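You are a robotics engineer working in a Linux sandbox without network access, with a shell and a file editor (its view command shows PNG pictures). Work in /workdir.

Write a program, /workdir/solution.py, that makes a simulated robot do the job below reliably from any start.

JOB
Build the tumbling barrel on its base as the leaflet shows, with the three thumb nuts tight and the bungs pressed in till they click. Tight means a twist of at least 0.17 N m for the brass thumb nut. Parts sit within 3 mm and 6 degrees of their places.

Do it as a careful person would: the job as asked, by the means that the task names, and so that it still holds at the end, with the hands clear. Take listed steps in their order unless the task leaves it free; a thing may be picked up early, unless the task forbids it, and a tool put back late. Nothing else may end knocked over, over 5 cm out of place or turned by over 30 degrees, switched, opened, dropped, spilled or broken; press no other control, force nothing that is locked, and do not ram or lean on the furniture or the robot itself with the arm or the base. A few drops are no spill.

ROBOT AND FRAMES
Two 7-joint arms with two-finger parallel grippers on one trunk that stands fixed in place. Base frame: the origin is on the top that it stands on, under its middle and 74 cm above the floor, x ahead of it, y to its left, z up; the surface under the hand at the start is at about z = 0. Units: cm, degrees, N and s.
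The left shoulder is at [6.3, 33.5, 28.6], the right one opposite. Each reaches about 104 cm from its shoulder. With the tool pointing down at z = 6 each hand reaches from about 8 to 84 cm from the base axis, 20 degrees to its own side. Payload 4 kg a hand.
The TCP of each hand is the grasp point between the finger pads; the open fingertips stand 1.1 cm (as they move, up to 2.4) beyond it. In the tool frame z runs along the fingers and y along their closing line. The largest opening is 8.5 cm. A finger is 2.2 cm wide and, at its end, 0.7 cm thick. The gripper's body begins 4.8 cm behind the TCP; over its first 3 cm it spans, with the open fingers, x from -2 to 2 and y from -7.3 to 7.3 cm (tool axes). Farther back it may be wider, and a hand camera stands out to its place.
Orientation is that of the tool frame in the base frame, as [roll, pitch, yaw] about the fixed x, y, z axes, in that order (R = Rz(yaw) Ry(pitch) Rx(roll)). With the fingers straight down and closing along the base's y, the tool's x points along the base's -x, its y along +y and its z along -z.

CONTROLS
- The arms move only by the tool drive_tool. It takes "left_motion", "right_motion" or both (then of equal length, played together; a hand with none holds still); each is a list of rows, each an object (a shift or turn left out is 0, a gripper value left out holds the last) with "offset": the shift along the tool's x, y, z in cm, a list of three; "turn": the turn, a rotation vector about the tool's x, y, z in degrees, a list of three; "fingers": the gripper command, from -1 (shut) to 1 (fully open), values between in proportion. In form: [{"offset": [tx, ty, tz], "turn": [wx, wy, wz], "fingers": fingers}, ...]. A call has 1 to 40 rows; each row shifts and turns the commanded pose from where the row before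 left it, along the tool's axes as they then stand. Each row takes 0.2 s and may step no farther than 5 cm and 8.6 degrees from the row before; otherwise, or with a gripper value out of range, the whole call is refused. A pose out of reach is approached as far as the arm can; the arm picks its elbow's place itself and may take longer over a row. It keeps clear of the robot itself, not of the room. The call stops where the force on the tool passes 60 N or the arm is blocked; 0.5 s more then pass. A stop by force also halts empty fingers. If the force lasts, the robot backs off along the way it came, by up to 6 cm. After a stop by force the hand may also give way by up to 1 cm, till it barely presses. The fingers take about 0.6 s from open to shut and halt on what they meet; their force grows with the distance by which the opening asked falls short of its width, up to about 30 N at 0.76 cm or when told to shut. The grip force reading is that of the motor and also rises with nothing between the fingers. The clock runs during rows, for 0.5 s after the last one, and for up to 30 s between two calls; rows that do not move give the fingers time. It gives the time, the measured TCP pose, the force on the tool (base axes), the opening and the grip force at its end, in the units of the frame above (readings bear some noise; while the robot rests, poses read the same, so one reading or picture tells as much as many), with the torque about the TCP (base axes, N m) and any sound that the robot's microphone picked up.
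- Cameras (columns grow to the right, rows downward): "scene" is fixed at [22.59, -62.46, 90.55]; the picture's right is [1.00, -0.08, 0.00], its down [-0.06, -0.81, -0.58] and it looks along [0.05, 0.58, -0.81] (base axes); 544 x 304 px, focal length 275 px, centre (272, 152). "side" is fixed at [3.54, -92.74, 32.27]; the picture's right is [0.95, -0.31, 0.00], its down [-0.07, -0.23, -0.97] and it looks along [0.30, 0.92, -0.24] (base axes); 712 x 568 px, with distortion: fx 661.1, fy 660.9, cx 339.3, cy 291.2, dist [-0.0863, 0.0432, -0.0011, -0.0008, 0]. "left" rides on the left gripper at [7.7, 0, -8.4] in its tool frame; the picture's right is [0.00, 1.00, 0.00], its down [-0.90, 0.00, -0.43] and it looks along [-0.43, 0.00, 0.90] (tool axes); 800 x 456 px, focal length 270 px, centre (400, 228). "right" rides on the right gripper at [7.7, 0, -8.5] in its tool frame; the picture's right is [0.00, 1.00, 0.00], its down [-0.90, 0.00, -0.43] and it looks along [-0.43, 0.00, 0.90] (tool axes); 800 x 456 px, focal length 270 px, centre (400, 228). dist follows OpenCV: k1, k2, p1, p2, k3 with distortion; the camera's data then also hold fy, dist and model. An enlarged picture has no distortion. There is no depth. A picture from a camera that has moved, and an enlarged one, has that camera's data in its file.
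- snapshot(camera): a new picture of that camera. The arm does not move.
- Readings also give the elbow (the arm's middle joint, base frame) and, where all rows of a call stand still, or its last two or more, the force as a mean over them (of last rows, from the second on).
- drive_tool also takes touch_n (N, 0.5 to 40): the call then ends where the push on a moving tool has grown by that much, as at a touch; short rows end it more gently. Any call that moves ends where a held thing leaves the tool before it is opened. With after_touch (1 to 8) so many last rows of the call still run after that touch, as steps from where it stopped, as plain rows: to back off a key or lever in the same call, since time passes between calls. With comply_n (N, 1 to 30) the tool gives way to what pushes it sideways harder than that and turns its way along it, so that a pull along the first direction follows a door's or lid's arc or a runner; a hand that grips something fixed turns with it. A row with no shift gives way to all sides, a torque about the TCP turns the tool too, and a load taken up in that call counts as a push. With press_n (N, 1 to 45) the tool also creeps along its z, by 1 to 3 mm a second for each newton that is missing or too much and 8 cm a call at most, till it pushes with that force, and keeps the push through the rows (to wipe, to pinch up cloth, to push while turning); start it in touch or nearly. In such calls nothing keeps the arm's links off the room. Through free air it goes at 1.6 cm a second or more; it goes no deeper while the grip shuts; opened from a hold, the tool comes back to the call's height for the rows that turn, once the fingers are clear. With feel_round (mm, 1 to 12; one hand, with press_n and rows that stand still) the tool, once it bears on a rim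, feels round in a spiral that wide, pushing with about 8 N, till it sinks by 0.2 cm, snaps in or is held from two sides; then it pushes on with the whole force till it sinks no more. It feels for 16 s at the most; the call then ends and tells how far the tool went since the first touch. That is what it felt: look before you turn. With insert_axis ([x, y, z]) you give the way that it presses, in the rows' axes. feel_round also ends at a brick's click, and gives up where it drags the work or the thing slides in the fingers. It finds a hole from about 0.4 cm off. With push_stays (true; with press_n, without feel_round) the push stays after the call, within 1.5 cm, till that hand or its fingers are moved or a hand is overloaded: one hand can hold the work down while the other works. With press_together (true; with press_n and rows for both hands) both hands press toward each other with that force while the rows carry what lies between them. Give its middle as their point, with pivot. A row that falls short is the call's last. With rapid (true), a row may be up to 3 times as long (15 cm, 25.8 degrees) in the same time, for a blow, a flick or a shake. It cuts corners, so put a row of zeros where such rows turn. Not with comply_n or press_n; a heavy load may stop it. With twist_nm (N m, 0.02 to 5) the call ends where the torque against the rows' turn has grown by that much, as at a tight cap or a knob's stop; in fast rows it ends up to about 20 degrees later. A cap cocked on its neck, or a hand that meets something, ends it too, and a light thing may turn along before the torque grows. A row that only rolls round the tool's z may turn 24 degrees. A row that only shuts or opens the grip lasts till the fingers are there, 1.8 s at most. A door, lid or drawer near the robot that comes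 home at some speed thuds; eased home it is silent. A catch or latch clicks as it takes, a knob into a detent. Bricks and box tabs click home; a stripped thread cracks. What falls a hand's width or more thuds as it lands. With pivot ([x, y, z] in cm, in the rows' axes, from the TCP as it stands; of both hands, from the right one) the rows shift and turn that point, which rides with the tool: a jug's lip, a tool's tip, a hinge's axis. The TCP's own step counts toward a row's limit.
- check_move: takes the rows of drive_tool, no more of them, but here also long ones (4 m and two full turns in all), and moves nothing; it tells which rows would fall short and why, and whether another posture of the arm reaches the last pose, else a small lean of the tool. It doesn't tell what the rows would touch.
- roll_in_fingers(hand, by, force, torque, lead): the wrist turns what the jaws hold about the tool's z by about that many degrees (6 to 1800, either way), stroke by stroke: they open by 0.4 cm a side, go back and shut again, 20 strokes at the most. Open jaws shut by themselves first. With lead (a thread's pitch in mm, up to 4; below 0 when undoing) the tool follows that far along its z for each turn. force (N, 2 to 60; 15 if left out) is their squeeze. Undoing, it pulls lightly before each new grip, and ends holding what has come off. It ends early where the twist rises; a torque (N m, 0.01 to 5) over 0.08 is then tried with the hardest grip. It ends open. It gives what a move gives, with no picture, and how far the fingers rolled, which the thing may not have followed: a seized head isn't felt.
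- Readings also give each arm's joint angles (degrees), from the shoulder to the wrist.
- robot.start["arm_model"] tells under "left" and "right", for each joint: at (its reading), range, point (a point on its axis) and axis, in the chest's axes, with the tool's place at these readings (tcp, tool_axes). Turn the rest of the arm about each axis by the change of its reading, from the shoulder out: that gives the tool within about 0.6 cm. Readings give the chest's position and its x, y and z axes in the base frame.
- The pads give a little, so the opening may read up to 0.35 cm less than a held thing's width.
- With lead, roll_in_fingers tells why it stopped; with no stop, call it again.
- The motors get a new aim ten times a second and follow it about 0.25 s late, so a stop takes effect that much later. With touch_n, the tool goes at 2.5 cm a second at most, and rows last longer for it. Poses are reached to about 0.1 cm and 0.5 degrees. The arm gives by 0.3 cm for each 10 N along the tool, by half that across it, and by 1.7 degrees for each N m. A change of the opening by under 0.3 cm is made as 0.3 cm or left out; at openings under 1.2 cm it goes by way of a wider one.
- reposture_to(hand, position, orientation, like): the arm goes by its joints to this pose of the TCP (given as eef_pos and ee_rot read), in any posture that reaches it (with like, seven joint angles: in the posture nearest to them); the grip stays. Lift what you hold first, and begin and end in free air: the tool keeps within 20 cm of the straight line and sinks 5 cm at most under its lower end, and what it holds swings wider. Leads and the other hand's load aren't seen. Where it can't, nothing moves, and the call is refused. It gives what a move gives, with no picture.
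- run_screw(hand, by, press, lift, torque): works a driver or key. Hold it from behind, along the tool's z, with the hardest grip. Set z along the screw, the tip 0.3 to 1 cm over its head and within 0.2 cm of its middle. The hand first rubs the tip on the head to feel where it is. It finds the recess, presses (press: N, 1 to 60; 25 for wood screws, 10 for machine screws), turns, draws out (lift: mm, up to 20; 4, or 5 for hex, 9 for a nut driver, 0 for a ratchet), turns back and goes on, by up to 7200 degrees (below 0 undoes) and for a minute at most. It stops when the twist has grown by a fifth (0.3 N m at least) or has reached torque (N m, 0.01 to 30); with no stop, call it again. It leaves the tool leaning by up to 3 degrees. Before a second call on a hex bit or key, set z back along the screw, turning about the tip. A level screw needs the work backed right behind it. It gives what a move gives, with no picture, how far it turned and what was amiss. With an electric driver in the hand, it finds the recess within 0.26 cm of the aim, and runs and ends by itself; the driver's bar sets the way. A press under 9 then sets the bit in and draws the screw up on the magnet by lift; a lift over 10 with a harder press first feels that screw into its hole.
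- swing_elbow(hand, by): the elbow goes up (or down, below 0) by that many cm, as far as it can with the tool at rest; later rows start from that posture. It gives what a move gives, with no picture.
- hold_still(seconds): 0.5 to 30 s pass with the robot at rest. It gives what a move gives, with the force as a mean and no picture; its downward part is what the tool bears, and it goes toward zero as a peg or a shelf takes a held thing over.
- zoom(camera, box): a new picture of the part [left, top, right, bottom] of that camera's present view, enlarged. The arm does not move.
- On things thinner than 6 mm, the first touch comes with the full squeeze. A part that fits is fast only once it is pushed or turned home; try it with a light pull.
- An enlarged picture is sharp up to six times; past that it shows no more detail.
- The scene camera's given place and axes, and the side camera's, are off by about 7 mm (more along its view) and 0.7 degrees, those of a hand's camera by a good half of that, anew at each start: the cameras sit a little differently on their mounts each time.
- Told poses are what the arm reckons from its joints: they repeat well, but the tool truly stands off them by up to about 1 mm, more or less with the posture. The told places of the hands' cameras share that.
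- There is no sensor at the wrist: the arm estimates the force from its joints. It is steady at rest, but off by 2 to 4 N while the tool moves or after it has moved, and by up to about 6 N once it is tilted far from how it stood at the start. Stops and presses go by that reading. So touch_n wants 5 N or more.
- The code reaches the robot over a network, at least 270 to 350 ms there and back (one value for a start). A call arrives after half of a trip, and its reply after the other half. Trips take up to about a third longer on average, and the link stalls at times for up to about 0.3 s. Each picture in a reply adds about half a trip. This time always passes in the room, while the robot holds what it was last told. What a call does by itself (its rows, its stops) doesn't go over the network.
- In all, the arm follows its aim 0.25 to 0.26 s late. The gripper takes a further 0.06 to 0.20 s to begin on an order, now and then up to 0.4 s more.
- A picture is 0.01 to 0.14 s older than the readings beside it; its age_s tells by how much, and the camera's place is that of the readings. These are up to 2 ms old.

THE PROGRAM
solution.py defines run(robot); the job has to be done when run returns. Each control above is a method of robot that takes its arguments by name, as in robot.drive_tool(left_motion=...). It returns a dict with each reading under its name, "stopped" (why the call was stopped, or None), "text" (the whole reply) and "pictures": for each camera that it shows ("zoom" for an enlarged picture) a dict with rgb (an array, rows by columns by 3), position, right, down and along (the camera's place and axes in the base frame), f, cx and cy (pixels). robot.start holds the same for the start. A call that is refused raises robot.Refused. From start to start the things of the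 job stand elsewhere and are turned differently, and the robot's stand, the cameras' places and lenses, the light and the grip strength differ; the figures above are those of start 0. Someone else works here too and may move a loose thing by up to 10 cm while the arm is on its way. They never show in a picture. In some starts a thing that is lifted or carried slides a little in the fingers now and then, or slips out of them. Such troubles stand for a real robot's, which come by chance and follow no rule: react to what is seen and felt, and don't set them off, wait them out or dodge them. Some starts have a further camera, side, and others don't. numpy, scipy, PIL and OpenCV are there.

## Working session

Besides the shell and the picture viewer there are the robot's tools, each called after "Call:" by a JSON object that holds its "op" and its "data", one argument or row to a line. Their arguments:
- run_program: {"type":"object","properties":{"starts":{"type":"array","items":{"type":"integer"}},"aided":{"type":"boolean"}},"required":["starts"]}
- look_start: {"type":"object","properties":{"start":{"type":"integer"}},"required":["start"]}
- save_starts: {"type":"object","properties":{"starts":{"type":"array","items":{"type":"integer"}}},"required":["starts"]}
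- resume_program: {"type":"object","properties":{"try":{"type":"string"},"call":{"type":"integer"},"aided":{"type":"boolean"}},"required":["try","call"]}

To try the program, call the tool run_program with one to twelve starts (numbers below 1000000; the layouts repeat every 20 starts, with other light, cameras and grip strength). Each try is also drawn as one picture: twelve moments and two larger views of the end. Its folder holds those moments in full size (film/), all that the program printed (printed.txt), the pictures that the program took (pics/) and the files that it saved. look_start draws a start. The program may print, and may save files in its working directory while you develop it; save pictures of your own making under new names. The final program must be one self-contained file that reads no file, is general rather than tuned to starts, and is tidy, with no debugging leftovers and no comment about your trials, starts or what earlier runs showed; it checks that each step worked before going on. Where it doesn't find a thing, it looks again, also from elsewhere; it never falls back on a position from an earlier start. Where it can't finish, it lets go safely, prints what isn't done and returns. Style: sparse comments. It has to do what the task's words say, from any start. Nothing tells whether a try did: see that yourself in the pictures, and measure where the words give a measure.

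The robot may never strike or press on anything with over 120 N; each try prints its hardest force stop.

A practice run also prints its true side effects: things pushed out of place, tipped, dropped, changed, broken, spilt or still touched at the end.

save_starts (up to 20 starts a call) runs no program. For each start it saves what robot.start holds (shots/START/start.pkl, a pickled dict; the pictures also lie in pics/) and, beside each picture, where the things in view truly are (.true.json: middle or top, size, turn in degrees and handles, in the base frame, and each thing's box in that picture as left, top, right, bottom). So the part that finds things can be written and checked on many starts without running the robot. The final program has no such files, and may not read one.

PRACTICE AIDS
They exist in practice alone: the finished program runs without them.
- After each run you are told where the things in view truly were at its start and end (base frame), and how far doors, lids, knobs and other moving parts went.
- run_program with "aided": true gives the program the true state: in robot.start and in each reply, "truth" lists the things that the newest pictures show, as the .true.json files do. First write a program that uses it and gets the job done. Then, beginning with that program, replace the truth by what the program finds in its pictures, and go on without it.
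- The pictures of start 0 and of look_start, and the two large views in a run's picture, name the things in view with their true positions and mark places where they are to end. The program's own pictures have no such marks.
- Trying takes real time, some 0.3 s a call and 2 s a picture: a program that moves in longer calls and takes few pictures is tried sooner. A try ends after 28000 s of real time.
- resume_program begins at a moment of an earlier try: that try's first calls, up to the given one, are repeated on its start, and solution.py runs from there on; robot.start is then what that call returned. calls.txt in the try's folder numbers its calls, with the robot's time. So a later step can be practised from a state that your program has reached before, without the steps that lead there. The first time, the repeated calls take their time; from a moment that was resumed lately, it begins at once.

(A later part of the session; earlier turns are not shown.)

```bash
cd /workdir; ls runs | tail -14; grep -n "feel_round" runs/051_start200/log.txt | tail -12 | cut -c1-420; cat dev/lg.sh; cat dev/mkres.sh; sed -n 1,140p dev/src/c_shapes.py
```

```text
051_start239
mock_0
mock_1
mock_10
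mock_11
mock_13
mock_14
mock_16
mock_2
mock_3
mock_4
mock_5
mock_7
mock_9
#!/bin/bash
# lg.sh run from to [width]
awk -v a=$2 -v b=$3 '/^  #[0-9]+ /{n=substr($1,2)+0; if(n>=a)f=1; if(n>b)exit} f' /workdir/runs/$1/log.txt | sed 's/ q \[[^]]*\]//; s/  */ /g' | cut -c1-${4:-190}
#!/bin/bash
# mkres.sh run call mounts
cd /workdir; echo "_FROM, _COUNT = ('$1', $2), $3" > tmp/from.py; ./mk.sh dev/dbg.py tmp/from.py dev/res.py
awk -v c=$2 '/DROPPED/{n++} /^  #/{k=substr($1,2)+0; if(k>=c){print "resume at call", c+1+n; f=1; exit}} END{if(!f)print "resume at call", c+1+n}' runs/$1/log.txt


# ---------------------------------------------------------------- shapes

def polygon(apothem, sides=36, first=0.0, at=(0, 0, 0)):
    reach = apothem / np.cos(np.pi / sides)
    return np.array([at + reach * unit(first + 360 * (i + 0.5) / sides) for i in range(sides)])[:, :2]


def oblong(x0, x1, y0, y1):
    return [(x0, y0), (x1, y0), (x1, y1), (x0, y1)]


def edge(a, b, face, other, sharp=True):
    """Samples of an edge: point, direction, the normals of both faces, and whether it shows face-on too."""
    a, b = np.array(a, float), np.array(b, float)
    count = 8 if sharp else int(norm(b - a)) + 2
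    return [np.r_[a + (b - a) * (i + 0.5) / count, (b - a) / norm(b - a), face, other, sharp] for i in range(count)]


def ring(radius, z, face=UP, at=(0, 0, 0), upright=True):
    return [np.r_[at + radius * unit(angle) + z * UP, unit(angle + 90), face, unit(angle) if upright else face, True]
            for angle in np.arange(0, 360, 15 if radius < 3 else 5)]


def hole(radius, z, at=(0, 0, 0), face=UP):
    return ring(radius, z, face, at, upright=False)


def wall(a, b):
    """Where a black wall of the base, facing to the right of a-b, meets the bright floor."""
    face = np.cross(b - a, UP) / norm(b - a)
    return edge(a + 0.8 * UP, b + 0.8 * UP, face, face) + edge(a + 2.2 * UP, b + 2.2 * UP, face, UP, False) * 2


class Solid:
    """An upright convex prism."""

    def __init__(self, outline, low, high):
        self.outline, self.low, self.high = np.array(outline, float), low, high
        sides = np.roll(self.outline, -1, 0) - self.outline
        normals = sides[:, ::-1] * [1, -1] / norm(sides)[:, None]
        self.normals = np.r_[np.c_[normals, np.zeros(len(normals))], [UP, -UP]]
        self.depths = np.r_[np.sum(normals * self.outline, 1), high, -low]
        self.corners = np.array([[*corner, z] for z in (low, high) for corner in self.outline])

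    def beyond(self, points):
        return points @ self.normals.T - self.depths

    def edges(self):
        (low, high), faces, found = np.split(self.corners, 2), self.normals[:-2], []
        for i in range(len(faces)):
            found += edge(low[i], high[i], faces[i - 1], faces[i], len(faces) < 9)
            if len(faces) < 9:
                found += edge(low[i - 1], low[i], faces[i - 1], -UP) + edge(high[i - 1], high[i], faces[i - 1], UP)
        return found


class Cylinder(Solid):
    def __init__(self, radius, low, high, at=(0, 0, 0)):
        super().__init__(polygon(radius, at=at), low, high)
        self.rims = ring(radius, low, -UP, at) + ring(radius, high, UP, at)

    def edges(self):
        return super().edges() + self.rims


class Kind:
    """A sort of thing, standing on its origin.

    To mount a part, the fingertips take it at the height level, where it is width wide. It meets its seat entry above
    its place. holds are the yaws and widths at which a fallen one can be pinched, and stations the heights.
    hues bounds its red-green and green-blue against the bench's."""

    def __init__(self, name, solids, width=0.0, level=0.0, entry=1.4, symmetry=360, yaws=(0,), holds=None, stations=None,
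                 hues=None, marks=(), plain=False):
        self.name, self.solids, self.width, self.level, self.entry = name, solids, width, level, entry
        self.turns, self.yaws, self.hues, self.holds = range(0, 360, symmetry), yaws, hues, holds or {0: width}
        self.corners = np.concatenate([solid.corners for solid in solids])
        self.height, self.radius = self.corners[:, 2].max(), norm(self.corners[:, :2]).max()
        self.stations, self.long = stations or np.linspace(1.3, self.height - 1.3, 5), self.height > 9
        self.edges = np.array([*marks, *([] if plain else sum((solid.edges() for solid in solids), []))])

    def grasp(self, yaw, pitch):
        cos, sin, _ = unit(pitch)
        return shift(z=self.level + cos + 0.8 * abs(sin)) @ down(yaw, pitch) @ shift(z=1 - tip(self.width))

    def righted(self, G, width):
        """The hand's pose on a part after it has shut at the pose G; thin parts turn their faces to the pads."""
        if width > 1:
            return G
        swing = Rotation.align_vectors([[0, np.sign(G[1, 1]), 0]], [G[:3, 1]])[0].as_rotvec(degrees=True)
        return placed(apply(G, 1.4 * UP) * [1, 0, 1], turn(swing) @ G) @ shift(z=-1.4)

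    def rests(self, G):
        """The cost and the pose of each way, the easiest first, in which a hand at the pose G on a part can put it down.
        A squat part rights itself from a small lean."""
        found = []
        for roll in (0,) if self is PLATE else (0, 180, 90, -90) if self.long else (0, 13, -13, 26, -26, 90, -90):
            rest = ry(roll) @ rz(90 - heading(G[:, 1]))
            if (pitch := 180 - lean(rest @ G)) < 80:
                found.append(((abs(roll) % 180 / 18) ** 2 + (pitch / 38) ** 2, raised(rest, -apply(rest, self.corners)[:, 2].min())))
        return sorted(found, key=lambda way: way[0])


@lru_cache(256)
def shadow(kind, pose):
    """A box round a thing, and the planes that bound each of its solids together with the room under it."""
    T, hulls = np.reshape(pose, (4, 4)), []
    for solid in kind.solids:
        normals = solid.normals @ T[:3, :3].T
        depths, upper = solid.depths + normals @ T[:3, 3], normals[:, 2] > 0.02
        rim = Solid(cv2.convexHull(np.float32(apply(T, solid.corners)[:, :2].round(2)))[:, 0], 0, 0)
        hulls.append((np.r_[normals[upper], rim.normals[:-2]], np.r_[depths[upper], rim.depths[:-2]]))
    corners = apply(T, kind.corners)
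    return (corners.min(0) - [3, 3, np.inf], corners.max(0) + 3), hulls


class Thing:
    def __init__(self, kind, T):
        self.kind, self.T, self.doubted = kind, T, False

    def at(self, height=0.5):
        return apply(self.T, height * self.kind.height * UP)

    def corners(self):
        return apply(self.T, self.kind.corners)

    def square_up(self):
        """Of the poses that look the same, takes the handiest."""
        if self.kind.long and lean(self.T) > 90:
            self.T = self.T @ shift(z=self.kind.height) @ ry(180)
        if len(self.kind.turns) > 6:
            self.T = placed(self.T[:3, 3], along(self.T[:3, 2]))

    def is_prone(self):
        """A stave on its wide face: the pads slide off its bevels unless they reach below them."""
        return self.kind is STAVE and self.T[2, 1] < -0.7

    def is_at(self, T):grep: runs/051_start200/log.txt: No such file or directory
```

```bash
cd /workdir; ls -d runs/051*; for r in 051_start222 051_start224; do echo $r; awk '/===== mount bung/{f=1} f' runs/$r/log.txt | sed 's/ q \[[^]]*\]//; s/  */ /g' | cut -c1-330 | head -70; done; sed -n 140,290p dev/src/c_shapes.py
```

```text
runs/051_start222
runs/051_start223
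runs/051_start224
runs/051_start225
runs/051_start226
runs/051_start227
runs/051_start228
runs/051_start229
runs/051_start236
runs/051_start237
runs/051_start238
runs/051_start239
051_start222
===== mount bung [ 0. 3.6 10.9] yaw 90.0 lean 0.0 cpu 91
> examine bung [ 45.96 -92.44 0. ] yaw 0.0 lean 0.0 cpu 91
 #430 1441 r drive 9 [ 44.43 -89.64 10.17] [-179.8 -20.1 -59.9] F [-1.4 1.3 2. ] op 8.47 
 #432 1446 r drive 19 [ 42.83 -92.41 10.12] [-179.9 20.1 -179.8] F [-0.7 -0.7 -0.1] op 8.47 
 best [431, 433] examine bung 0.78 [0.79 0.78 0.79 0.36 0.35] [ 45.82 -92.98 -0.01] yaw -0.0 lean 0.0 moved [-0.14 -0.54 -0.01] ERR [ 0.02 -0.08 -0.03] tilt 0
 -> examine True cpu 92
> restage bung [ 45.82 -92.98 -0.01] yaw -87.7 lean 0.0 [ 31.36 -61.52 10.9 ] yaw 89.9 lean 0.0 cpu 92
> take bung [ 45.82 -92.98 -0.01] yaw -87.7 lean 0.0 right [-0.26 -0.26 3.57] yaw 45.0 lean 165.0 cpu 93
 #435 1456 r drive 21 [ 45.65 -92.69 7.17] [-179.9 -15.1 -42.6] F [-1.3 0.7 -0.8] op 3.81 
 best [436] take bung 0.76 [0.76 0.79] [ 45.85 -92.97 -0.01] yaw -87.7 lean 0.1 moved [0.03 0.01 0. ] ERR [ 0.05 -0.08 -0.03] tilt 0
 #437 1459 r drive 9 {'touch_n': 10} [ 45.56 -92.71 3.6 ] [-179.9 -15.1 -42.6] F [-3.8 0.3 2.7] op 3.81 
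 best [438] take bung 0.81 [0.81 0.82] [ 45.85 -92.98 -0.01] yaw -87.7 lean 0.1 moved [-0. -0.01 0. ] ERR [ 0.05 -0.08 -0.03] tilt 0
 #439 1461 r drive 1 [ 45.55 -92.74 3.65] [180. -14.8 -42.7] F [-1.1 1.4 0. ] op 1.56 
 #440 1463 r drive 7 {'touch_n': np.float64(12.0)} [ 45.58 -92.73 6.1 ] [180. -14.8 -42.6] F [-1.9 -0.4 -0.8] op 1.56 
> put_down cpu 94
 #441 1466 r drive 6 [ 31.46 -90.6 7.56] [179.9 -15. -59.7] F [-1.1 -1.4 -0.2] op 1.56 
 best [442] put_down bung 0.80 [0.55 0.6 0.69 0.8 ] [ 31.73 -91.07 3.64] yaw -105.2 lean 9.4 moved [ 0.05 -0.09 -0.32] ERR [-0.07 -0. -0.4 ] tilt 5
 #443 1469 r drive 8 {'touch_n': 6} [ 31.65 -91.1 4.69] [179.9 -5.6 -60.2] F [-1.8 -0.4 2.4] op 1.56 
 best [444] put_down bung 0.74 [0.55 0.74 0.74 0.77 0.8 ] [ 31.59 -90.97 0.75] yaw -105.3 lean 0.2 moved [ 0.03 -0.04 -0.33] ERR [-0.01 0.13 -0.37] tilt 5
 #445 1472 r drive 4 {'touch_n': 6} [ 31.63 -91.14 3.66] [179.9 -5.6 -59.7] F [-0.8 1. 4.3] op 1.56 
 #446 1473 r drive 10 {'touch_n': 6} [ 31.63 -91.14 3.66] [179.9 -5.6 -59.7] F [-0.5 -0.5 0.8] op 1.56 ['stopped in row 3 (right hand): the force on the tool changed by as much as was asked; the commanded pose now l'] stopped in row 3 (right hand): the force on the tool changed by as much as was asked; the commanded pose now lie
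 #447 1474 r drive 1 [ 31.63 -91.14 3.64] [179.9 -5.6 -59.7] F [-0.1 -1. -0.1] op 2.24 
 #448 1476 r drive 4 [ 31.63 -91.16 5.64] [179.9 -5.6 -59.7] F [-0.8 -0.6 -0.5] op 2.24 
 #449 1478 r drive 4 [ 31.52 -91.18 22.16] [179.9 -5.4 -59.7] F [-1.1 -1.1 -0.1] op 2.24 
 -> restage True cpu 95
> examine bung [ 31.56 -91.03 -0.3 ] yaw -104.7 lean 0.2 cpu 95
 #450 1481 r drive 11 [ 31.6 -91.03 10.57] [180. -0.3 0. ] F [-1.6 -1.3 1.1] op 8.51 
 #452 1487 r drive 19 [ 31.59 -90.99 10.56] [ 180. 0. -119.9] F [-1.4 -0.6 0.9] op 8.51 
 best [451, 453] examine bung 0.76 [0.75 0.76 0.76 0.37 0.43] [ 31.59 -91.1 -0.16] yaw -0.0 lean 0.0 moved [ 0.02 -0.06 0.14] ERR [-0.01 0. -0.18] tilt 0
 -> examine True cpu 97
> take bung [ 31.59 -91.1 -0.16] yaw -110.7 lean 0.0 right [0. 0. 3.61] yaw 0.0 lean 180.0 cpu 97
 #455 1491 r drive 5 [ 31.65 -91.07 7.28] [ 179.9 0.1 -110.6] F [-1.5 0.5 1.2] op 3.17 
 best [456] take bung 0.79 [0.79 0.82] [ 31.61 -91.08 -0.15] yaw -110.7 lean 0.0 moved [0.03 0.02 0. ] ERR [ 0.01 0.02 -0.17] tilt 0
 #457 1494 r drive 9 {'touch_n': 10} [ 31.65 -91.09 3.39] [ 179.8 0.2 -110.6] F [-1.9 -0.1 0.3] op 3.17 
 best [458] take bung 0.71 [0.71 0.7 ] [ 31.6 -91.05 -0.14] yaw -110.7 lean 0.0 moved [-0.01 0.03 0.01] ERR [-0. 0.05 -0.16] tilt 0
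 #459 1497 r drive 1 [ 31.58 -91.07 3.49] [-179.6 0. -110.6] F [-2. -0.5 -0.6] op 1.56 
 #460 1499 r drive 6 {'touch_n': np.float64(12.0)} [ 31.57 -91.1 5.97] [-179.6 0. -110.6] F [-0.9 -0.2 -0.4] op 1.56 
> insert [ 0. 3.6 10.9] yaw 90.0 lean 0.0 cpu 97
 #461 1504 r drive 13 [ 31.32 -61.47 21.89] [ 179.9 0. -105.1] F [-2.3 -2.6 -1.7] op 1.56 
 best [462] watch bung 0.65 [0.65 0.66 0.72] [ 31.33 -61.45 18.32] yaw -105.2 lean 0.2 moved [ 0.01 0.01 -0. ] ERR [ 0.03 0.05 -0.2 ] tilt 1
 best [462] watch plate 0.64 [0.64 0.66] [ 31.34 -65.2 10.05] yaw 119.7 lean 0.0 moved [-0.01 -0.08 0.01] ERR [-0.06 -0. 0.05] tilt 0
 watch off [-0.03 0.15 7.42] rot [ 0.21 -0. 0.1 ]
 #463 1508 r drive 9 {'touch_n': 10} [ 31.35 -61.67 18.16] [-179.7 -0.1 -105.1] F [-0.1 0.2 0.8] op 1.56 
 best [464] watch bung 0.66 [0.66 0.66 0.73] [ 31.39 -61.67 14.59] yaw -105.2 lean 0.4 moved [0.01 0.01 0. ] ERR [-0.01 0.04 -0.13] tilt 0
 best [464] watch plate 0.56 [0.56 0.61] [ 31.36 -65.23 10.05] yaw 119.7 lean 0.0 moved [ 0.02 -0.03 0.01] ERR [-0.04 -0.03 0.05] tilt 0
 watch off [ 0.02 -0.03 3.69] rot [-0.17 -0.38 0.13]
 #465 1510 r drive 6 {'touch_n': 10} [ 31.37 -61.67 15.7 ] [ 179.9 0. -105.1] F [-2.1 -1.1 1.3] op 1.56 
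 best [466] watch bung 0.66 [0.66 0.66 0.72] [ 31.38 -61.62 12.14] yaw -105.2 lean 0.1 moved [-0. 0.01 0. ] ERR [-0.02 0.08 -0.18] tilt 1
 best [466] watch plate 0.53 [0.53 0.58] [ 31.33 -65.23 10.04] yaw 119.8 lean 0.0 moved [-0.03 0.01 -0. ] ERR [-0.07 -0.03 0.04] tilt 0
 watch off [0.03 0.01 1.24] rot [0.09 0.04 0.09]
 #467 1513 r drive 5 {'touch_n': 6} [ 31.37 -61.61 15.14] [ 179.9 0.1 -105.1] F [-0.9 0.5 1.3] op 1.56 ['stopped in row 4 (right hand): the force on the tool changed by as much as was asked; the commanded pose now l'] stopped in row 4 (right hand): the force on the tool changed by as much as was asked; the commanded pose now lie
> fasten [ 0. 3.6 10.9] yaw -105.0 lean 0.0 cpu 100
 #468 1517 r drive 8 {'press_n': 25, 'feel_round': 3} [ 31.4 -61.59 14.36] [ 179.9 -0.5 -105.1] F [-1.2 -0.2 3.1] op 1.56 ['the right tool went since the first touch: [0.0, 0.04, -0.66]', 'heard: snap', 'stopped in row 8 (right hand): it sank and bears again, or is held from two sides; the commanded pose is now t'] stopped in ro
 #469 1518 r drive 1 [ 31.4 -61.59 14.35] [ 179.9 -0.5 -105.1] F [-1.8 -0.7 2.4] op 2.24 
> check bung [ 0. 3.6 10.9] yaw -105.0 lean 0.0 cpu 100
 #470 1519 r drive 2 [ 31.42 -61.57 16.34] [ 180. -0.5 -105.1] F [-1.9 1.1 0.1] op 2.24 
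 #471 1520 r drive 1 [ 31.37 -61.55 17.5 ] [-180. -0.5 -105.2] F [-0.5 -1.1 -1.1] op 2.24 
 best [472] check plate 0.50 [0.5 0.56] [ 31.36 -65.23 10.04] yaw 119.6 lean 0.0 moved [0.02 0. 0. ] ERR [-0.04 -0.03 0.04] tilt 0
 fit [472] check bung 0.80 [ 31.38 -61.63 10.9 ] yaw -105.4 lean 0.0 moved [ 0. -0. 0.] ERR [-0.02 -0.03 -0.02] tilt 0
 #473 1523 r drive 3 [ 31.4 -61.55 19.54] [-180. -0.5 -105.1] F [-1.1 1. -1.3] op 2.24 
 #474 1524 r drive 1 [ 31.44 -61.6 22.03] [-179.9 -0.5 -105.1] F [-0.7 -0.9 -0.8] op 2.24 
===== mount bung [-3.12 -1.8 10.9 ] yaw -150.0 lean 0.0 cpu 101
> examine bung [ 32.78 -99.34 0. ] yaw 0.0 lean 0.0 cpu 101
 #475 1527 r drive 12 [ 31.16 -96.59 10.09] [180. -20.2 -60.1] F [-3.6 0.9 0.5] op 8.51 
 #477 1533 r drive 19 [ 29.56 -99.36 10.11] [-179.9 19.9 179.9] F [-2.3 1.6 -1.3] op 8.51 
 best [476, 478] examine bung 0.78 [0.78 0.78 0.78 0.35 0.39] [ 32.58 -99.63 -0.01] yaw -0.0 lean 0.0 moved [-0.2 -0.28 -0.01] 
 -> examine True cpu 102
> restage bung [ 32.58 -99.63 -0.01] yaw -82.5 lean 0.0 [ 28.23 -67.01 10.9 ] yaw -150.4 lean 0.0 cpu 102
> take bung [ 32.58 -99.63 -0.01] yaw -82.5 lean 0.0 right [-0.36 -0.1 2.7 ] yaw 15.0 lean 165.0 cpu 103
 #480 1541 r drive 18 [ 32.47 -99.24 7.21] [180. -15. -67.6] F [-2.8 -0.1 0.3] op 3.85 
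051_start224
===== mount bung [ 0. 3.6 10.9] yaw 90.0 lean 0.0 cpu 224
> examine bung [ 60.13 -65.44 0. ] yaw 0.0 lean 0.0 cpu 224
 #618 2031 r drive 22 [ 60.31 -65.31 10.59] [179.9 0. -89.7] F [ 1.8 -1.6 -0.3] op 8.51 
 #619 2032 r drive 1 [ 60.09 -65.49 10.71] [-179.8 0.3 -90.1] F [ 2.2 -1.3 -0.6] op 8.51 
 #621 2039 r drive 27 [ 60.11 -65.46 10.73] [179.6 0. 89.8] F [ 1.8 -1.8 1.8] op 8.51 
 best [620, 622] examine bung 0.75 [0.76 0.75 0.76 0.41 0.39] [ 60.16 -65.83 -0.15] yaw -0.0 lean 0.0 moved [ 0.03 -0.4 -0.15] ERR [-0.04 -0.03 -0.17] tilt 0
 -> examine True cpu 225
> take bung [ 60.16 -65.83 -0.15] yaw -131.0 lean 0.0 right [-0. 0. 3.61] yaw 30.0 lean 180.0 cpu 226
 #624 2052 r drive 28 [ 60.12 -65.84 7.19] [-179.8 0.1 -101.2] F [ 1.6 -1.1 1. ] op 3.11 
 best [625] take bung 0.76 [0.76 0.78] [ 60.16 -65.86 -0.15] yaw -131.0 lean 0.0 moved [-0.01 -0.03 0. ] ERR [-0.04 -0.06 -0.17] tilt 0
 #626 2055 r drive 9 {'touch_n': 10} [ 60.16 -65.89 3.4 ] [-179.8 0.1 -101.2] F [ 2.7 -1.5 1.2] op 3.11 
 best [627] take bung 0.74 [0.74 0.74] [ 60.14 -65.82 -0.14] yaw -131.0 lean 0.0 moved [-0.01 0.04 0.01] ERR [-0.06 -0.02 -0.16] tilt 0
 #628 2057 r drive 1 [ 60.16 -65.88 3.41] [ 180. 0.3 -100.8] F [ 2.9 -1.2 0.8] op 1.55 
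 #629 2060 r drive 6 {'touch_n': np.float64(12.8)} [ 60.19 -65.91 6. ] [ 180. 0.3 -100.8] F [ 3.2 -1.2 0.2] op 1.55 
> insert [ 0. 3.6 10.9] yaw 90.0 lean 0.0 cpu 230
 #630 2068 r drive 28 [ 31.42 -21.26 21.99] [179.9 -0.2 75.2] F [ 2.9 -1.2 1. ] op 1.55 
 best [631] watch bung 0.55 [0.48 0.55 0.64] [ 31.4 -21.34 18.28] yaw 45.1 lean 0.2 moved [ 0. -0.01 -0.12] ERR [-0. -0.15 -0.24] tilt 0
 best [631] watch plate 0.81 [0.81 0.83] [ 31.48 -24.95 10.02] yaw -120.3 lean 0.0 moved [ 0.04 -0.08 -0. ] ERR [-0.02 -0.05 0.02] tilt 0
 watch off [-0.1 0.01 7.38] rot [ 0.09 -0.13 0.43]
 #632 2071 r drive 9 {'touch_n': 10} [ 31.53 -21.24 18.28] [180. -0.1 74.6] F [ 2.2 -2.3 0.8] op 1.55 
 best [633] watch bung 0.57 [0.46 0.57 0.57] [ 31.56 -21.32 14.61] yaw 44.6 lean 0.1 moved [ 0.01 -0.01 -0.12] ERR [-0.05 -0.12 -0.21] tilt 0
 best [633] watch plate 0.68 [0.68 0.72] [ 31.49 -24.92 10.02] yaw -120.4 lean 0.0 moved [ 0.01 0.03 -0. ] ERR [-0.01 -0.02 0.02] tilt 0
 watch off [ 0.04 -0. 3.72] rot [ 0.07 -0.11 0.01]
 #634 2074 r drive 6 {'touch_n': 10} [ 31.47 -21.2 15.96] [179.9 -0.2 74.7] F [ 2.3 -2. 0.5] op 1.55 
 best [635] watch bung 0.58 [0.58 0.58 0.7 ] [ 31.47 -21.25 12.34] yaw 44.6 lean 0.7 moved [-0.01 0.05 -0.02] ERR [-0.03 -0.06 -0.08] tilt 0
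 watch off [-0.04 0.07 1.44] rot [ 0.64 -0.28 0.01]
 #636 2077 r drive 6 {'touch_n': 6} [ 31.53 -21.32 15.19] [-179.7 0.5 74.6] F [ 1.5 -1.7 1.7] op 1.55 ['stopped in row 5 (right hand): the force on the tool changed by as much as was asked; the commanded pose now l'] stopped in row 5 (right hand): the force on the tool changed by as much as was asked; the commanded pose now lies
> fasten [ 0. 3.6 10.9] yaw 45.0 lean 0.0 cpu 232
 #637 2085 r drive 8 {'press_n': 25, 'feel_round': 3} [ 31.57 -21.4 14.85] [-178.7 -1. 74.8] F [ 2.4 -1.1 2.1] op 1.55 ['the right tool went since the first touch: [0.03, -0.12, -0.17]', 'stopped in row 8 (right hand): it sank and bears again, or is held from two sides; the commanded pose is now t'] stopped in row 8 (right hand)
 best [638] watch bung 0.60 [0.5 0.6 0.57] [ 31.51 -21.45 11.16] yaw 44.7 lean 1.6 moved [ 0.01 -0. -0.1 ] ERR [ 0.03 -0.18 -0.16] tilt 2
 watch off [-0. -0.13 0.26] rot [1.27 0.97 0.12]
 #639 2088 r drive 4 {'touch_n': 10} [ 31.45 -21.21 15.88] [179.9 -0.2 74.8] F [ 2.2 -0.7 0.1] op 1.55 
 best [640] watch bung 0.59 [0.59 0.56 0.65] [ 31.54 -21.16 12.27] yaw 44.8 lean 0.7 moved [-0.01 0.05 -0.02] ERR [-0.06 -0.08 -0.15] tilt 1
 watch off [0.03 0.16 1.37] rot [ 0.67 -0.29 0.18]
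 #641 2090 r drive 5 {'touch_n': 6} [ 31.52 -21.27 15.08] [-180. 0.9 74.3] F [ 1.5 -2. 2.9] op 1.55 ['stopped in row 5 (right hand): the force on the tool changed by as much as was asked; the commanded pose now l'] stopped in row 5 (right hand): the force on the tool changed by as much as was asked; the commanded pose now lies o
> fasten [ 0. 3.6 10.9] yaw 45.0 lean 0.0 cpu 233
 #642 2100 r drive 8 {'press_n': 25, 'feel_round': 3} [ 31.54 -21.37 14.38] [-178.7 -0.6 74.3] F [ 2.1 -1.5 1.5] op 1.55 ['the right tool went since the first touch: [0.02, -0.07, -0.61]', 'heard: snap', 'stopped in row 8 (right hand): it sank and bears again, or is held from two sides; the commanded pose is now t'] stopped in r
 #643 2101 r drive 1 [ 31.54 -21.37 14.37] [-178.7 -0.6 74.3] F [ 2.4 -2. 0.4] op 2.26 
> check bung [ 0. 3.6 10.9] yaw 45.0 lean 0.0 cpu 233
 #644 2102 r drive 3 [ 31.52 -21.37 16.43] [-178.7 -0.6 74.3] F [ 2.5 -2.3 0.5] op 2.26 
 #645 2104 r drive 1 [ 31.52 -21.37 17.55] [-178.7 -0.6 74.3] F [ 2.2 -2.5 0.1] op 2.26 
 fit [646] check bung 0.75 [ 31.52 -21.33 10.9 ] yaw 44.6 lean 0.0 moved [ 0.01 -0.01 -0. ] ERR [ 0.03 -0.03 -0.02] tilt 0
 #647 2106 r drive 3 [ 31.51 -21.38 19.56] [-178.7 -0.6 74.3] F [ 1.7 -2.4 0.3] op 2.26 
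 #648 2107 r drive 1 [ 31.49 -21.36 22.02] [-178.7 -0.7 74.3] F [ 2.1 -0.7 0.4] op 2.26 
===== mount bung [-3.12 -1.8 10.9 ] yaw -150.0 lean 0.0 cpu 233
> examine bung [ 37.51 -47.59 0. ] yaw 0.0 lean 0.0 cpu 234
 #649 2114 r drive 25 [ 37.51 -47.6 10.73] [179.9 -0.1 -90.1] F [ 0.8 -1.2 0.8] op 8.51 
 #651 2119 r drive 19 [ 37.51 -47.55 10.7 ] [179.8 0.2 29.7] F [ 2.3 -1.1 0.7] op 8.51 
 best [650, 652] examine bung 0.73 [0.74 0.73 0.75 0.39 0.4 ] [ 37.4 -47.87 -0.14] yaw 0.0 lean 0.0 moved [-0.1 -0.27 -0.14] 
 -> examine True cpu 235
> take bung [ 37.4 -47.87 -0.14] yaw -61.7 lean 0.0 right [-0. 0. 3.61] yaw 45.0 lean 180.0 cpu 235
 #654 2124 r drive 9 [ 37.4 -47.92 7.13] [180. 0.3 -16.6] F [ 2.6 -0.9 0.1] op 3.07 
 best [655] take bung 0.78 [0.78 0.8 ] [ 37.39 -47.86 -0.14] yaw -61.7 lean 0.1 moved [-0.01 0. -0. ] 
 #656 2128 r drive 9 {'touch_n': 10} [ 37.34 -47.83 3.44] [179.8 0. -16.9] F [ 1.5 -1.6 0.7] op 3.07 
 best [657] take bung 0.76 [0.76 0.77] [ 37.41 -47.88 -0.14] yaw -61.7 lean 0.1 moved [ 0.02 -0.02 0. ] 
 #658 2130 r drive 1 [ 37.37 -47.84 3.47] [179.8 -0.1 -16.9] F [ 1.4 -1.6 0.9] op 1.55 
 #659 2132 r drive 7 {'touch_n': np.float64(12.9)} [ 37.41 -47.88 6.02] [179.8 -0.1 -16.9] F [ 1.7 -0.7 0.4] op 1.55 
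> insert [-3.12 -1.8 10.9 ] yaw -150.0 lean 0.0 cpu 236
 #660 2136 r drive 13 [ 28.31 -26.74 22.02] [180. 0. 44.5] F [ 1. -2.1 0. ] op 1.55 
 best [661] watch bung 0.58 [0.58 0.58 0.65] [ 28.36 -26.78 18.44] yaw -0.6 lean 0.3 moved [-0.03 -0. -0. ] 
 best [661] watch plate 0.75 [0.75 0.75] [ 31.51 -24.94 10.03] yaw -120.5 lean 0.0 moved [ 0.02 -0.02 0. ] ERR [ 0.01 -0.04 0.03] tilt 0
 watch off [-0.02 -0.06 7.54] rot [-0.24 0.14 -0.12]
 #662 2140 r drive 9 {'touch_n': 10} [ 28.32 -26.67 18.15] [-180. -0.4 44.5] F [ 0.8 -2. 0.2] op 1.55 
 best [663] watch bung 0.64 [0.64 0.64 0.66] [ 28.36 -26.64 14.57] yaw -0.5 lean 0.3 moved [-0.02 0. 0. ] 
 best [663] watch plate 0.62 [0.62 0.64] [ 31.51 -24.91 10.03] yaw -120.6 lean 0.0 moved [0.01 0.03 0.01] ERR [ 0.01 -0.01 0.03] tilt 0
 watch off [-0.01 0.03 3.67] rot [ 0.19 -0.24 0.04]
 #664 2143 r drive 6 {'touch_n': 10} [ 28.41 -26.68 15.83] [-180. 0.1 44.5] F [ 2.4 -1.8 -0.1] op 1.55 
 best [665] watch bung 0.70 [0.7 0.7 0.76] [ 28.43 -26.69 12.22] yaw -0.5 lean 0.2 moved [-0.01 -0.01 -0. ] 
 best [665] watch plate 0.57 [0.57 0.6 ] [ 31.54 -24.89 10.03] yaw -120.7 lean 0.0 moved [0.02 0.02 0. ] ERR [0.04 0.01 0.03] tilt 0
 watch off [ 0.03 -0.04 1.32] rot [-0.2 0.11 0.17]
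    def is_at(self, T):
        return (norm(self.at() - Thing(self.kind, T).at()) < 0.45
                and any(norm(rotation(inverse(T @ rz(a)) @ self.T)) < 10 for a in self.kind.turns))

    def distance(self, points):
        """From the points to the thing, counting all that lies under it as solid."""
        (low, high), hulls = shadow(self.kind, tuple(self.T.ravel()))
        points = np.asarray(points)
        points = points[np.all((points > low) & (points < high), 1)]
        return min((points @ normals.T - depths).max(1).min(initial=3.0) for normals, depths in hulls) if len(points) else 3.0

    def holds(self, points):
        local = apply(inverse(self.T), points)
        return np.any([solid.beyond(local).max(1) < 0 for solid in self.kind.solids], 0)

    def cuts(self, eye, points):
        """The share of each line from the eye to a point that lies before the thing."""
        local, shares = apply(inverse(self.T), np.r_[[eye], points]), np.ones(len(points))
        for solid in self.kind.solids:
            depths = solid.beyond(local) + 0.02
            start, end = depths[0], depths[1:]
            open_ = ~((start > 0) & (end > 0)).any(1)
            crossing = start / (start - end[open_] + 1e-12)
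            into, out = np.where(start > 0, crossing, 0).max(1), np.where(end[open_] > 0, crossing, 1).min(1)
            shares[open_] = np.minimum(shares[open_], np.where(into < out, into, 1))
        return shares

    def hides(self, eye, points):
        return self.cuts(eye, points) < 1


def base_kind():
    solids, marks = [Cylinder(9.7, 0, 0.8), Solid(polygon(1.13, 6, 30), 0.8, 2.2)], ring(9.7, 0.8)
    for angle in range(0, 360, 60):
        out, side = unit(angle), unit(angle + 90)
        solids.append(Solid([(r * out + s * r * side / 3 ** 0.5)[:2] for r, s in ((4.77, -1), (6.5, -1), (6.5, 1), (4.77, 1))], 0.8, 2.2))
        marks += wall(6.5 * out - 3.5 * side, 6.5 * out + 3.5 * side) + wall(4.77 * out + 1.9 * side, 4.77 * out - 1.9 * side)
    for angle in THIRDS:
        out, side = -unit(angle), 0.58 * unit(angle - 90)
        solids += [Solid([(r * out + s * side)[:2] for r, s in ((1, -1), (5.2, -1), (5.2, 1), (1, 1))], 0.8, 2.2),
                   Cylinder(0.6, 0.8, 12.4, -8.5 * out)]
        marks += wall(1.6 * out - side, 4.6 * out - side) + wall(4.6 * out + side, 1.6 * out + side)
        marks += hole(0.22, 12.4, -8.5 * out)[::3]
    return Kind('base', solids, symmetry=120, marks=marks, plain=True)


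def leaflet_lines():
    """The rim of the sloping leaflet and the rules between its rows; y is up."""
    up, face, side = unit(60), unit(150), UP
    lines = [(s * up + z * side, s * up + (z + 14) * side) for s in (0.5, 9.8, 18.8, 31) for z in (-21, -7, 7)]
    lines += [(s * up + z * side, (s + 7.5) * up + z * side) for s in (1, 8.5, 16, 23.5) for z in (-21, 21)]
    return sum((edge(a, b, face, face) for a, b in lines), [])


def pad_lines(side):
    """The rim of a pad of the open gripper, in the tool frame."""
    rim = [(-0.96, 0, -3.5), (-0.96, 0, -0.6), (-0.78, 0, -0.18), (-0.36, 0, 0), (0.64, 0, 0), (1.12, 0, -0.25), (1.12, 0.7, -0.25)]
    rim, face = (np.array(rim) + [0, 4.26, tip(WIDE) - 0.05]) * [1, side, 1], [0, -side, 0]
    return sum((edge(a, b, face, face)[::1 if norm(b - a) > 0.65 else 3] for a, b in zip(rim, rim[1:])), [])


THIRDS = (90, 210, 330)
GREY, BLUE, WOOD = ((-0.6, -0.75), (-0.04, -0.09)), ((-3, -3), (-0.15, -0.44)), ((-0.14, -0.2), (0.15, 0.2))
AXLE = Kind('axle', [Solid(polygon(0.8, 6, 30), 0.15, 13.85), Solid(polygon(0.65, 6, 30), 0, 14)], 1.6, 8.5, symmetry=60,
            holds={0: 1.6, 30: 1.72}, hues=GREY)
VANE = Kind('vane', [Solid(oblong(-2, 2, -0.25, 0.25), 0.03, 9.8)], 0.5, 6.0, symmetry=180, holds={0: 0.5, 90: 4.0}, hues=BLUE)
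STAVE = Kind('stave', [Solid([(-2.94, -0.4), (2.94, -0.4), (3.4, 0.4), (-3.4, 0.4)], 0, 10)], 0.8, 8.5, yaws=(0, 180),
             holds={0: 0.8, 90: 6.7, 180: 0.8, 270: 6.7}, hues=WOOD)
TUBE = Kind('tube', [Cylinder(0.7, 0.03, 10)], 1.4, 5.2, 11.6, 15, hues=GREY)
PLATE = Kind('plate', [Solid(polygon(6.45, 6), 0, 0.8), Cylinder(9.7, 0.8, 1.6), Cylinder(1.7, 1.6, 3.8)],
             3.4, 1.75, 4.8, 120, range(90, 210, 15), dict.fromkeys(range(0, 120, 30), 3.4), [3.0], ((-2, -0.3), (-0.33, 0.3)),
             sum((hole(0.45, 1.6, 8.5 * unit(angle)) + hole(1.05, 1.6, 3.6 * unit(angle)) for angle in THIRDS), []))
NUT = Kind('nut', [Cylinder(0.7, 0, 0.45), Cylinder(1.25, 0.45, 1.5)], 2.5, 0.5, 0.8, 15, stations=[0.95, 1.35],
           hues=((-0.25, 0.3), (0.2, 3)), marks=hole(0.4, 1.5) + hole(0.4, 0, face=-UP))
BUNG = Kind('bung', [Cylinder(0.88, 0, 0.2), Cylinder(1.05, 0.2, 0.7), Cylinder(1.34, 0.7, 0.97), Cylinder(0.78, 0.97, 2.36)],
            1.6, 1.18, 0.7, 15, holds={0: 2.7}, stations=[0.9, 1.35], hues=((0.22, 0), (2, 3)))
BASE = base_kind()
ROD = Kind('rod', [Cylinder(0.3, 9, 12.3), Cylinder(0.22, 12.3, 12.4)])
LEAFLET = Kind('leaflet', [Solid([(0, 0), (19.5, 0), (15.6, 27)], -21, 21)], plain=True, marks=leaflet_lines())
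STRIP = Kind('strip', [Solid(oblong(8.7, 13, -38.7, -12), 0, 0.4)], plain=True)
WALL = Kind('wall', [Solid(oblong(37.8, 60, -130, 130), 0, 90)], plain=True)
NEXT_BENCH = Kind('next bench', [Solid(oblong(-22, 38, -30, 30), 0, 14), Solid(oblong(13, 38, -24, 24), 0, 28)], plain=True)
PADS = Kind('pads', [Solid(oblong(-1, 1, -5, 5), -9, -8)], plain=True, marks=pad_lines(1) + pad_lines(-1))
COLUMN = Kind('column', [Cylinder(4.8, 0, 36)])
BENCH = (-41, -59), (37, 47)

# Where the parts stand in the rack, and where they go on the base.
STOCK = ([(AXLE, shift(7.5, 9.5, 0.6) @ rz(90))] + [(VANE, shift(x, 9.5, 0.6) @ rz(90)) for x in (-1, -5.5, -10)]
         + [(STAVE, shift(x, 0, 0.6) @ rz(-90)) for x in (10, 6, 2, -2, -6, -10)]
         + [(TUBE, shift(x, 16.4, 0.6)) for x in (7, 0, -7)])
STEPS = [(AXLE, [shift(z=0.8)]),
         (VANE, [rz(angle) @ shift(3.24, 0, 0.8) for angle in (30, 150, 270)]),
         (STAVE, [rz(angle - 90) @ shift(0, 5.6, 0.8) for angle in (0, 60, 120)]),
         (STAVE, [rz(angle - 90) @ shift(0, 5.6, 0.8) for angle in (180, 240, 300)]),
         (TUBE, [rz(angle) @ shift(8.5, 0, 0.8) for angle in THIRDS]),
         (PLATE, [shift(z=10.0)]),
         (NUT, [rz(angle) @ shift(8.5, 0, 11.6) for angle in THIRDS]),
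         (BUNG, [rz(angle) @ shift(3.6, 0, 10.9) for angle in THIRDS])]


def holder(kind, T):
    x, y = abs(kind.corners[:, :2]).max(0) + 0.48
    return Solid(apply(T, np.c_[oblong(-x, x, -y, y), np.zeros(4)])[:, :2], 0.6, 2.1)


RACK = Kind('rack', [Solid(oblong(-12.7, 12.7, -4.8, 18.8), 0, 0.6)] + [holder(kind, T) for kind, T in STOCK])
STOCKED = Kind('stocked rack', RACK.solids + [Solid(apply(T, np.c_[kind.solids[0].outline, 0 * kind.solids[0].outline[:, 0]])[:, :2],
                                                    0.6, 0.6 + kind.height) for kind, T in STOCK], plain=True,
               marks=RACK.solids[0].edges() + [np.r_[apply(T, row[:3]), (row[3:12].reshape(3, 3) @ T[:3, :3].T).ravel(), row[12]]
                                               for kind, T in STOCK for row in kind.edges[::2] if row[2] > 2.2])
BASE_TOPS = np.r_[BASE.edges[BASE.edges[:, 2] == 2.2][::2], hole(9.7, 0.8)[::2]]
RACK_TOPS = STOCKED.edges[abs(STOCKED.edges[:, 2] - 10.5) < 0.15]


def skin(x0, x1, y0, y1, zs, pitch=0.95):
    """Points round an oblong at each of the heights zs."""
    xs, ys = (np.linspace(a, b, int((b - a) / pitch) + 2) for a, b in ((x0, x1), (y0, y1)))
    return [(x, y, z) for x, y, z in product(xs, ys, zs) if x in (x0, x1) or y in (y0, y1) or len(zs) > 1 and z == zs[0]]


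@lru_cache(64)
def hand_points(opening):
    """Points on the skin of the gripper, its camera and the wrist, in the tool frame; the fingers may yet close a little."""
    h, end, points = opening / 2, tip(max(opening - 1.2, 0)), []
    # Across a finger: z, half its breadth, its inner and its outer side.
    cuts = np.array([(-8.3, 1.95, 3, 6.4 + h / 4), (-6.4, 1.35, 3, 6.4 + h / 4), (end - 4.5, 1.35, h, h + 3.2),
                     (end - 2.7, 1.1, h, h + 1.35), (end - 0.7, 1.1, h, h + 1.35), (end - 0.4, 1.1, h, h + 0.7), (end, 0.75, h, h + 0.7)])
    for z in np.r_[cuts[-2:, 0], np.arange(end - 0.7, -8.3, -0.8)]:
        x, inner, outer = (np.interp(z, cuts[:, 0], column) for column in cuts.T[1:])
        points += skin(-x, x, inner, outer, [z]) + skin(-x, x, -outer, -inner, [z])
    for x0, x1, y, z0, z1 in ((-1.95, 1.95, 4, -4.8, -7.5), (-3.75, 3.75, 3.75, -7.5, -13), (-5.5, -3.75, 2.5, -8.3, -10),
                              (3.75, 9.9, 1.4, -8, -12.5), (3, 7.9, 4.7, -14, -15)):
        points += skin(x0, x1, -y, y, np.arange(z0, z1, -0.95))
    points += [4.6 * unit(angle + 9 * z) - z * UP for z in range(13, 35) for angle in range(0, 360, 15 if z < 19 else 60)]
    return np.array(points, float)


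def fingers(tool, opening):
    """Both fingers as things that hide part of a picture."""
    h = opening / 2 + 0.07 if opening > 0.3 else -0.1
    kind = Kind('finger', [Solid(oblong(h, h + 1.4, -2.5, tip(opening) + 0.1), -1.2, 1.2),
                           Solid([(h, -1.3), (h / 3 + 0.5, -7), (7 + h / 4, -7), (h + 3.4, -1.8), (h + 1.5, 0)], -1.9, 1.9)], plain=True)
    return [Thing(kind, tool @ rz(side) @ rx(90)) for side in (90, -90)]
```

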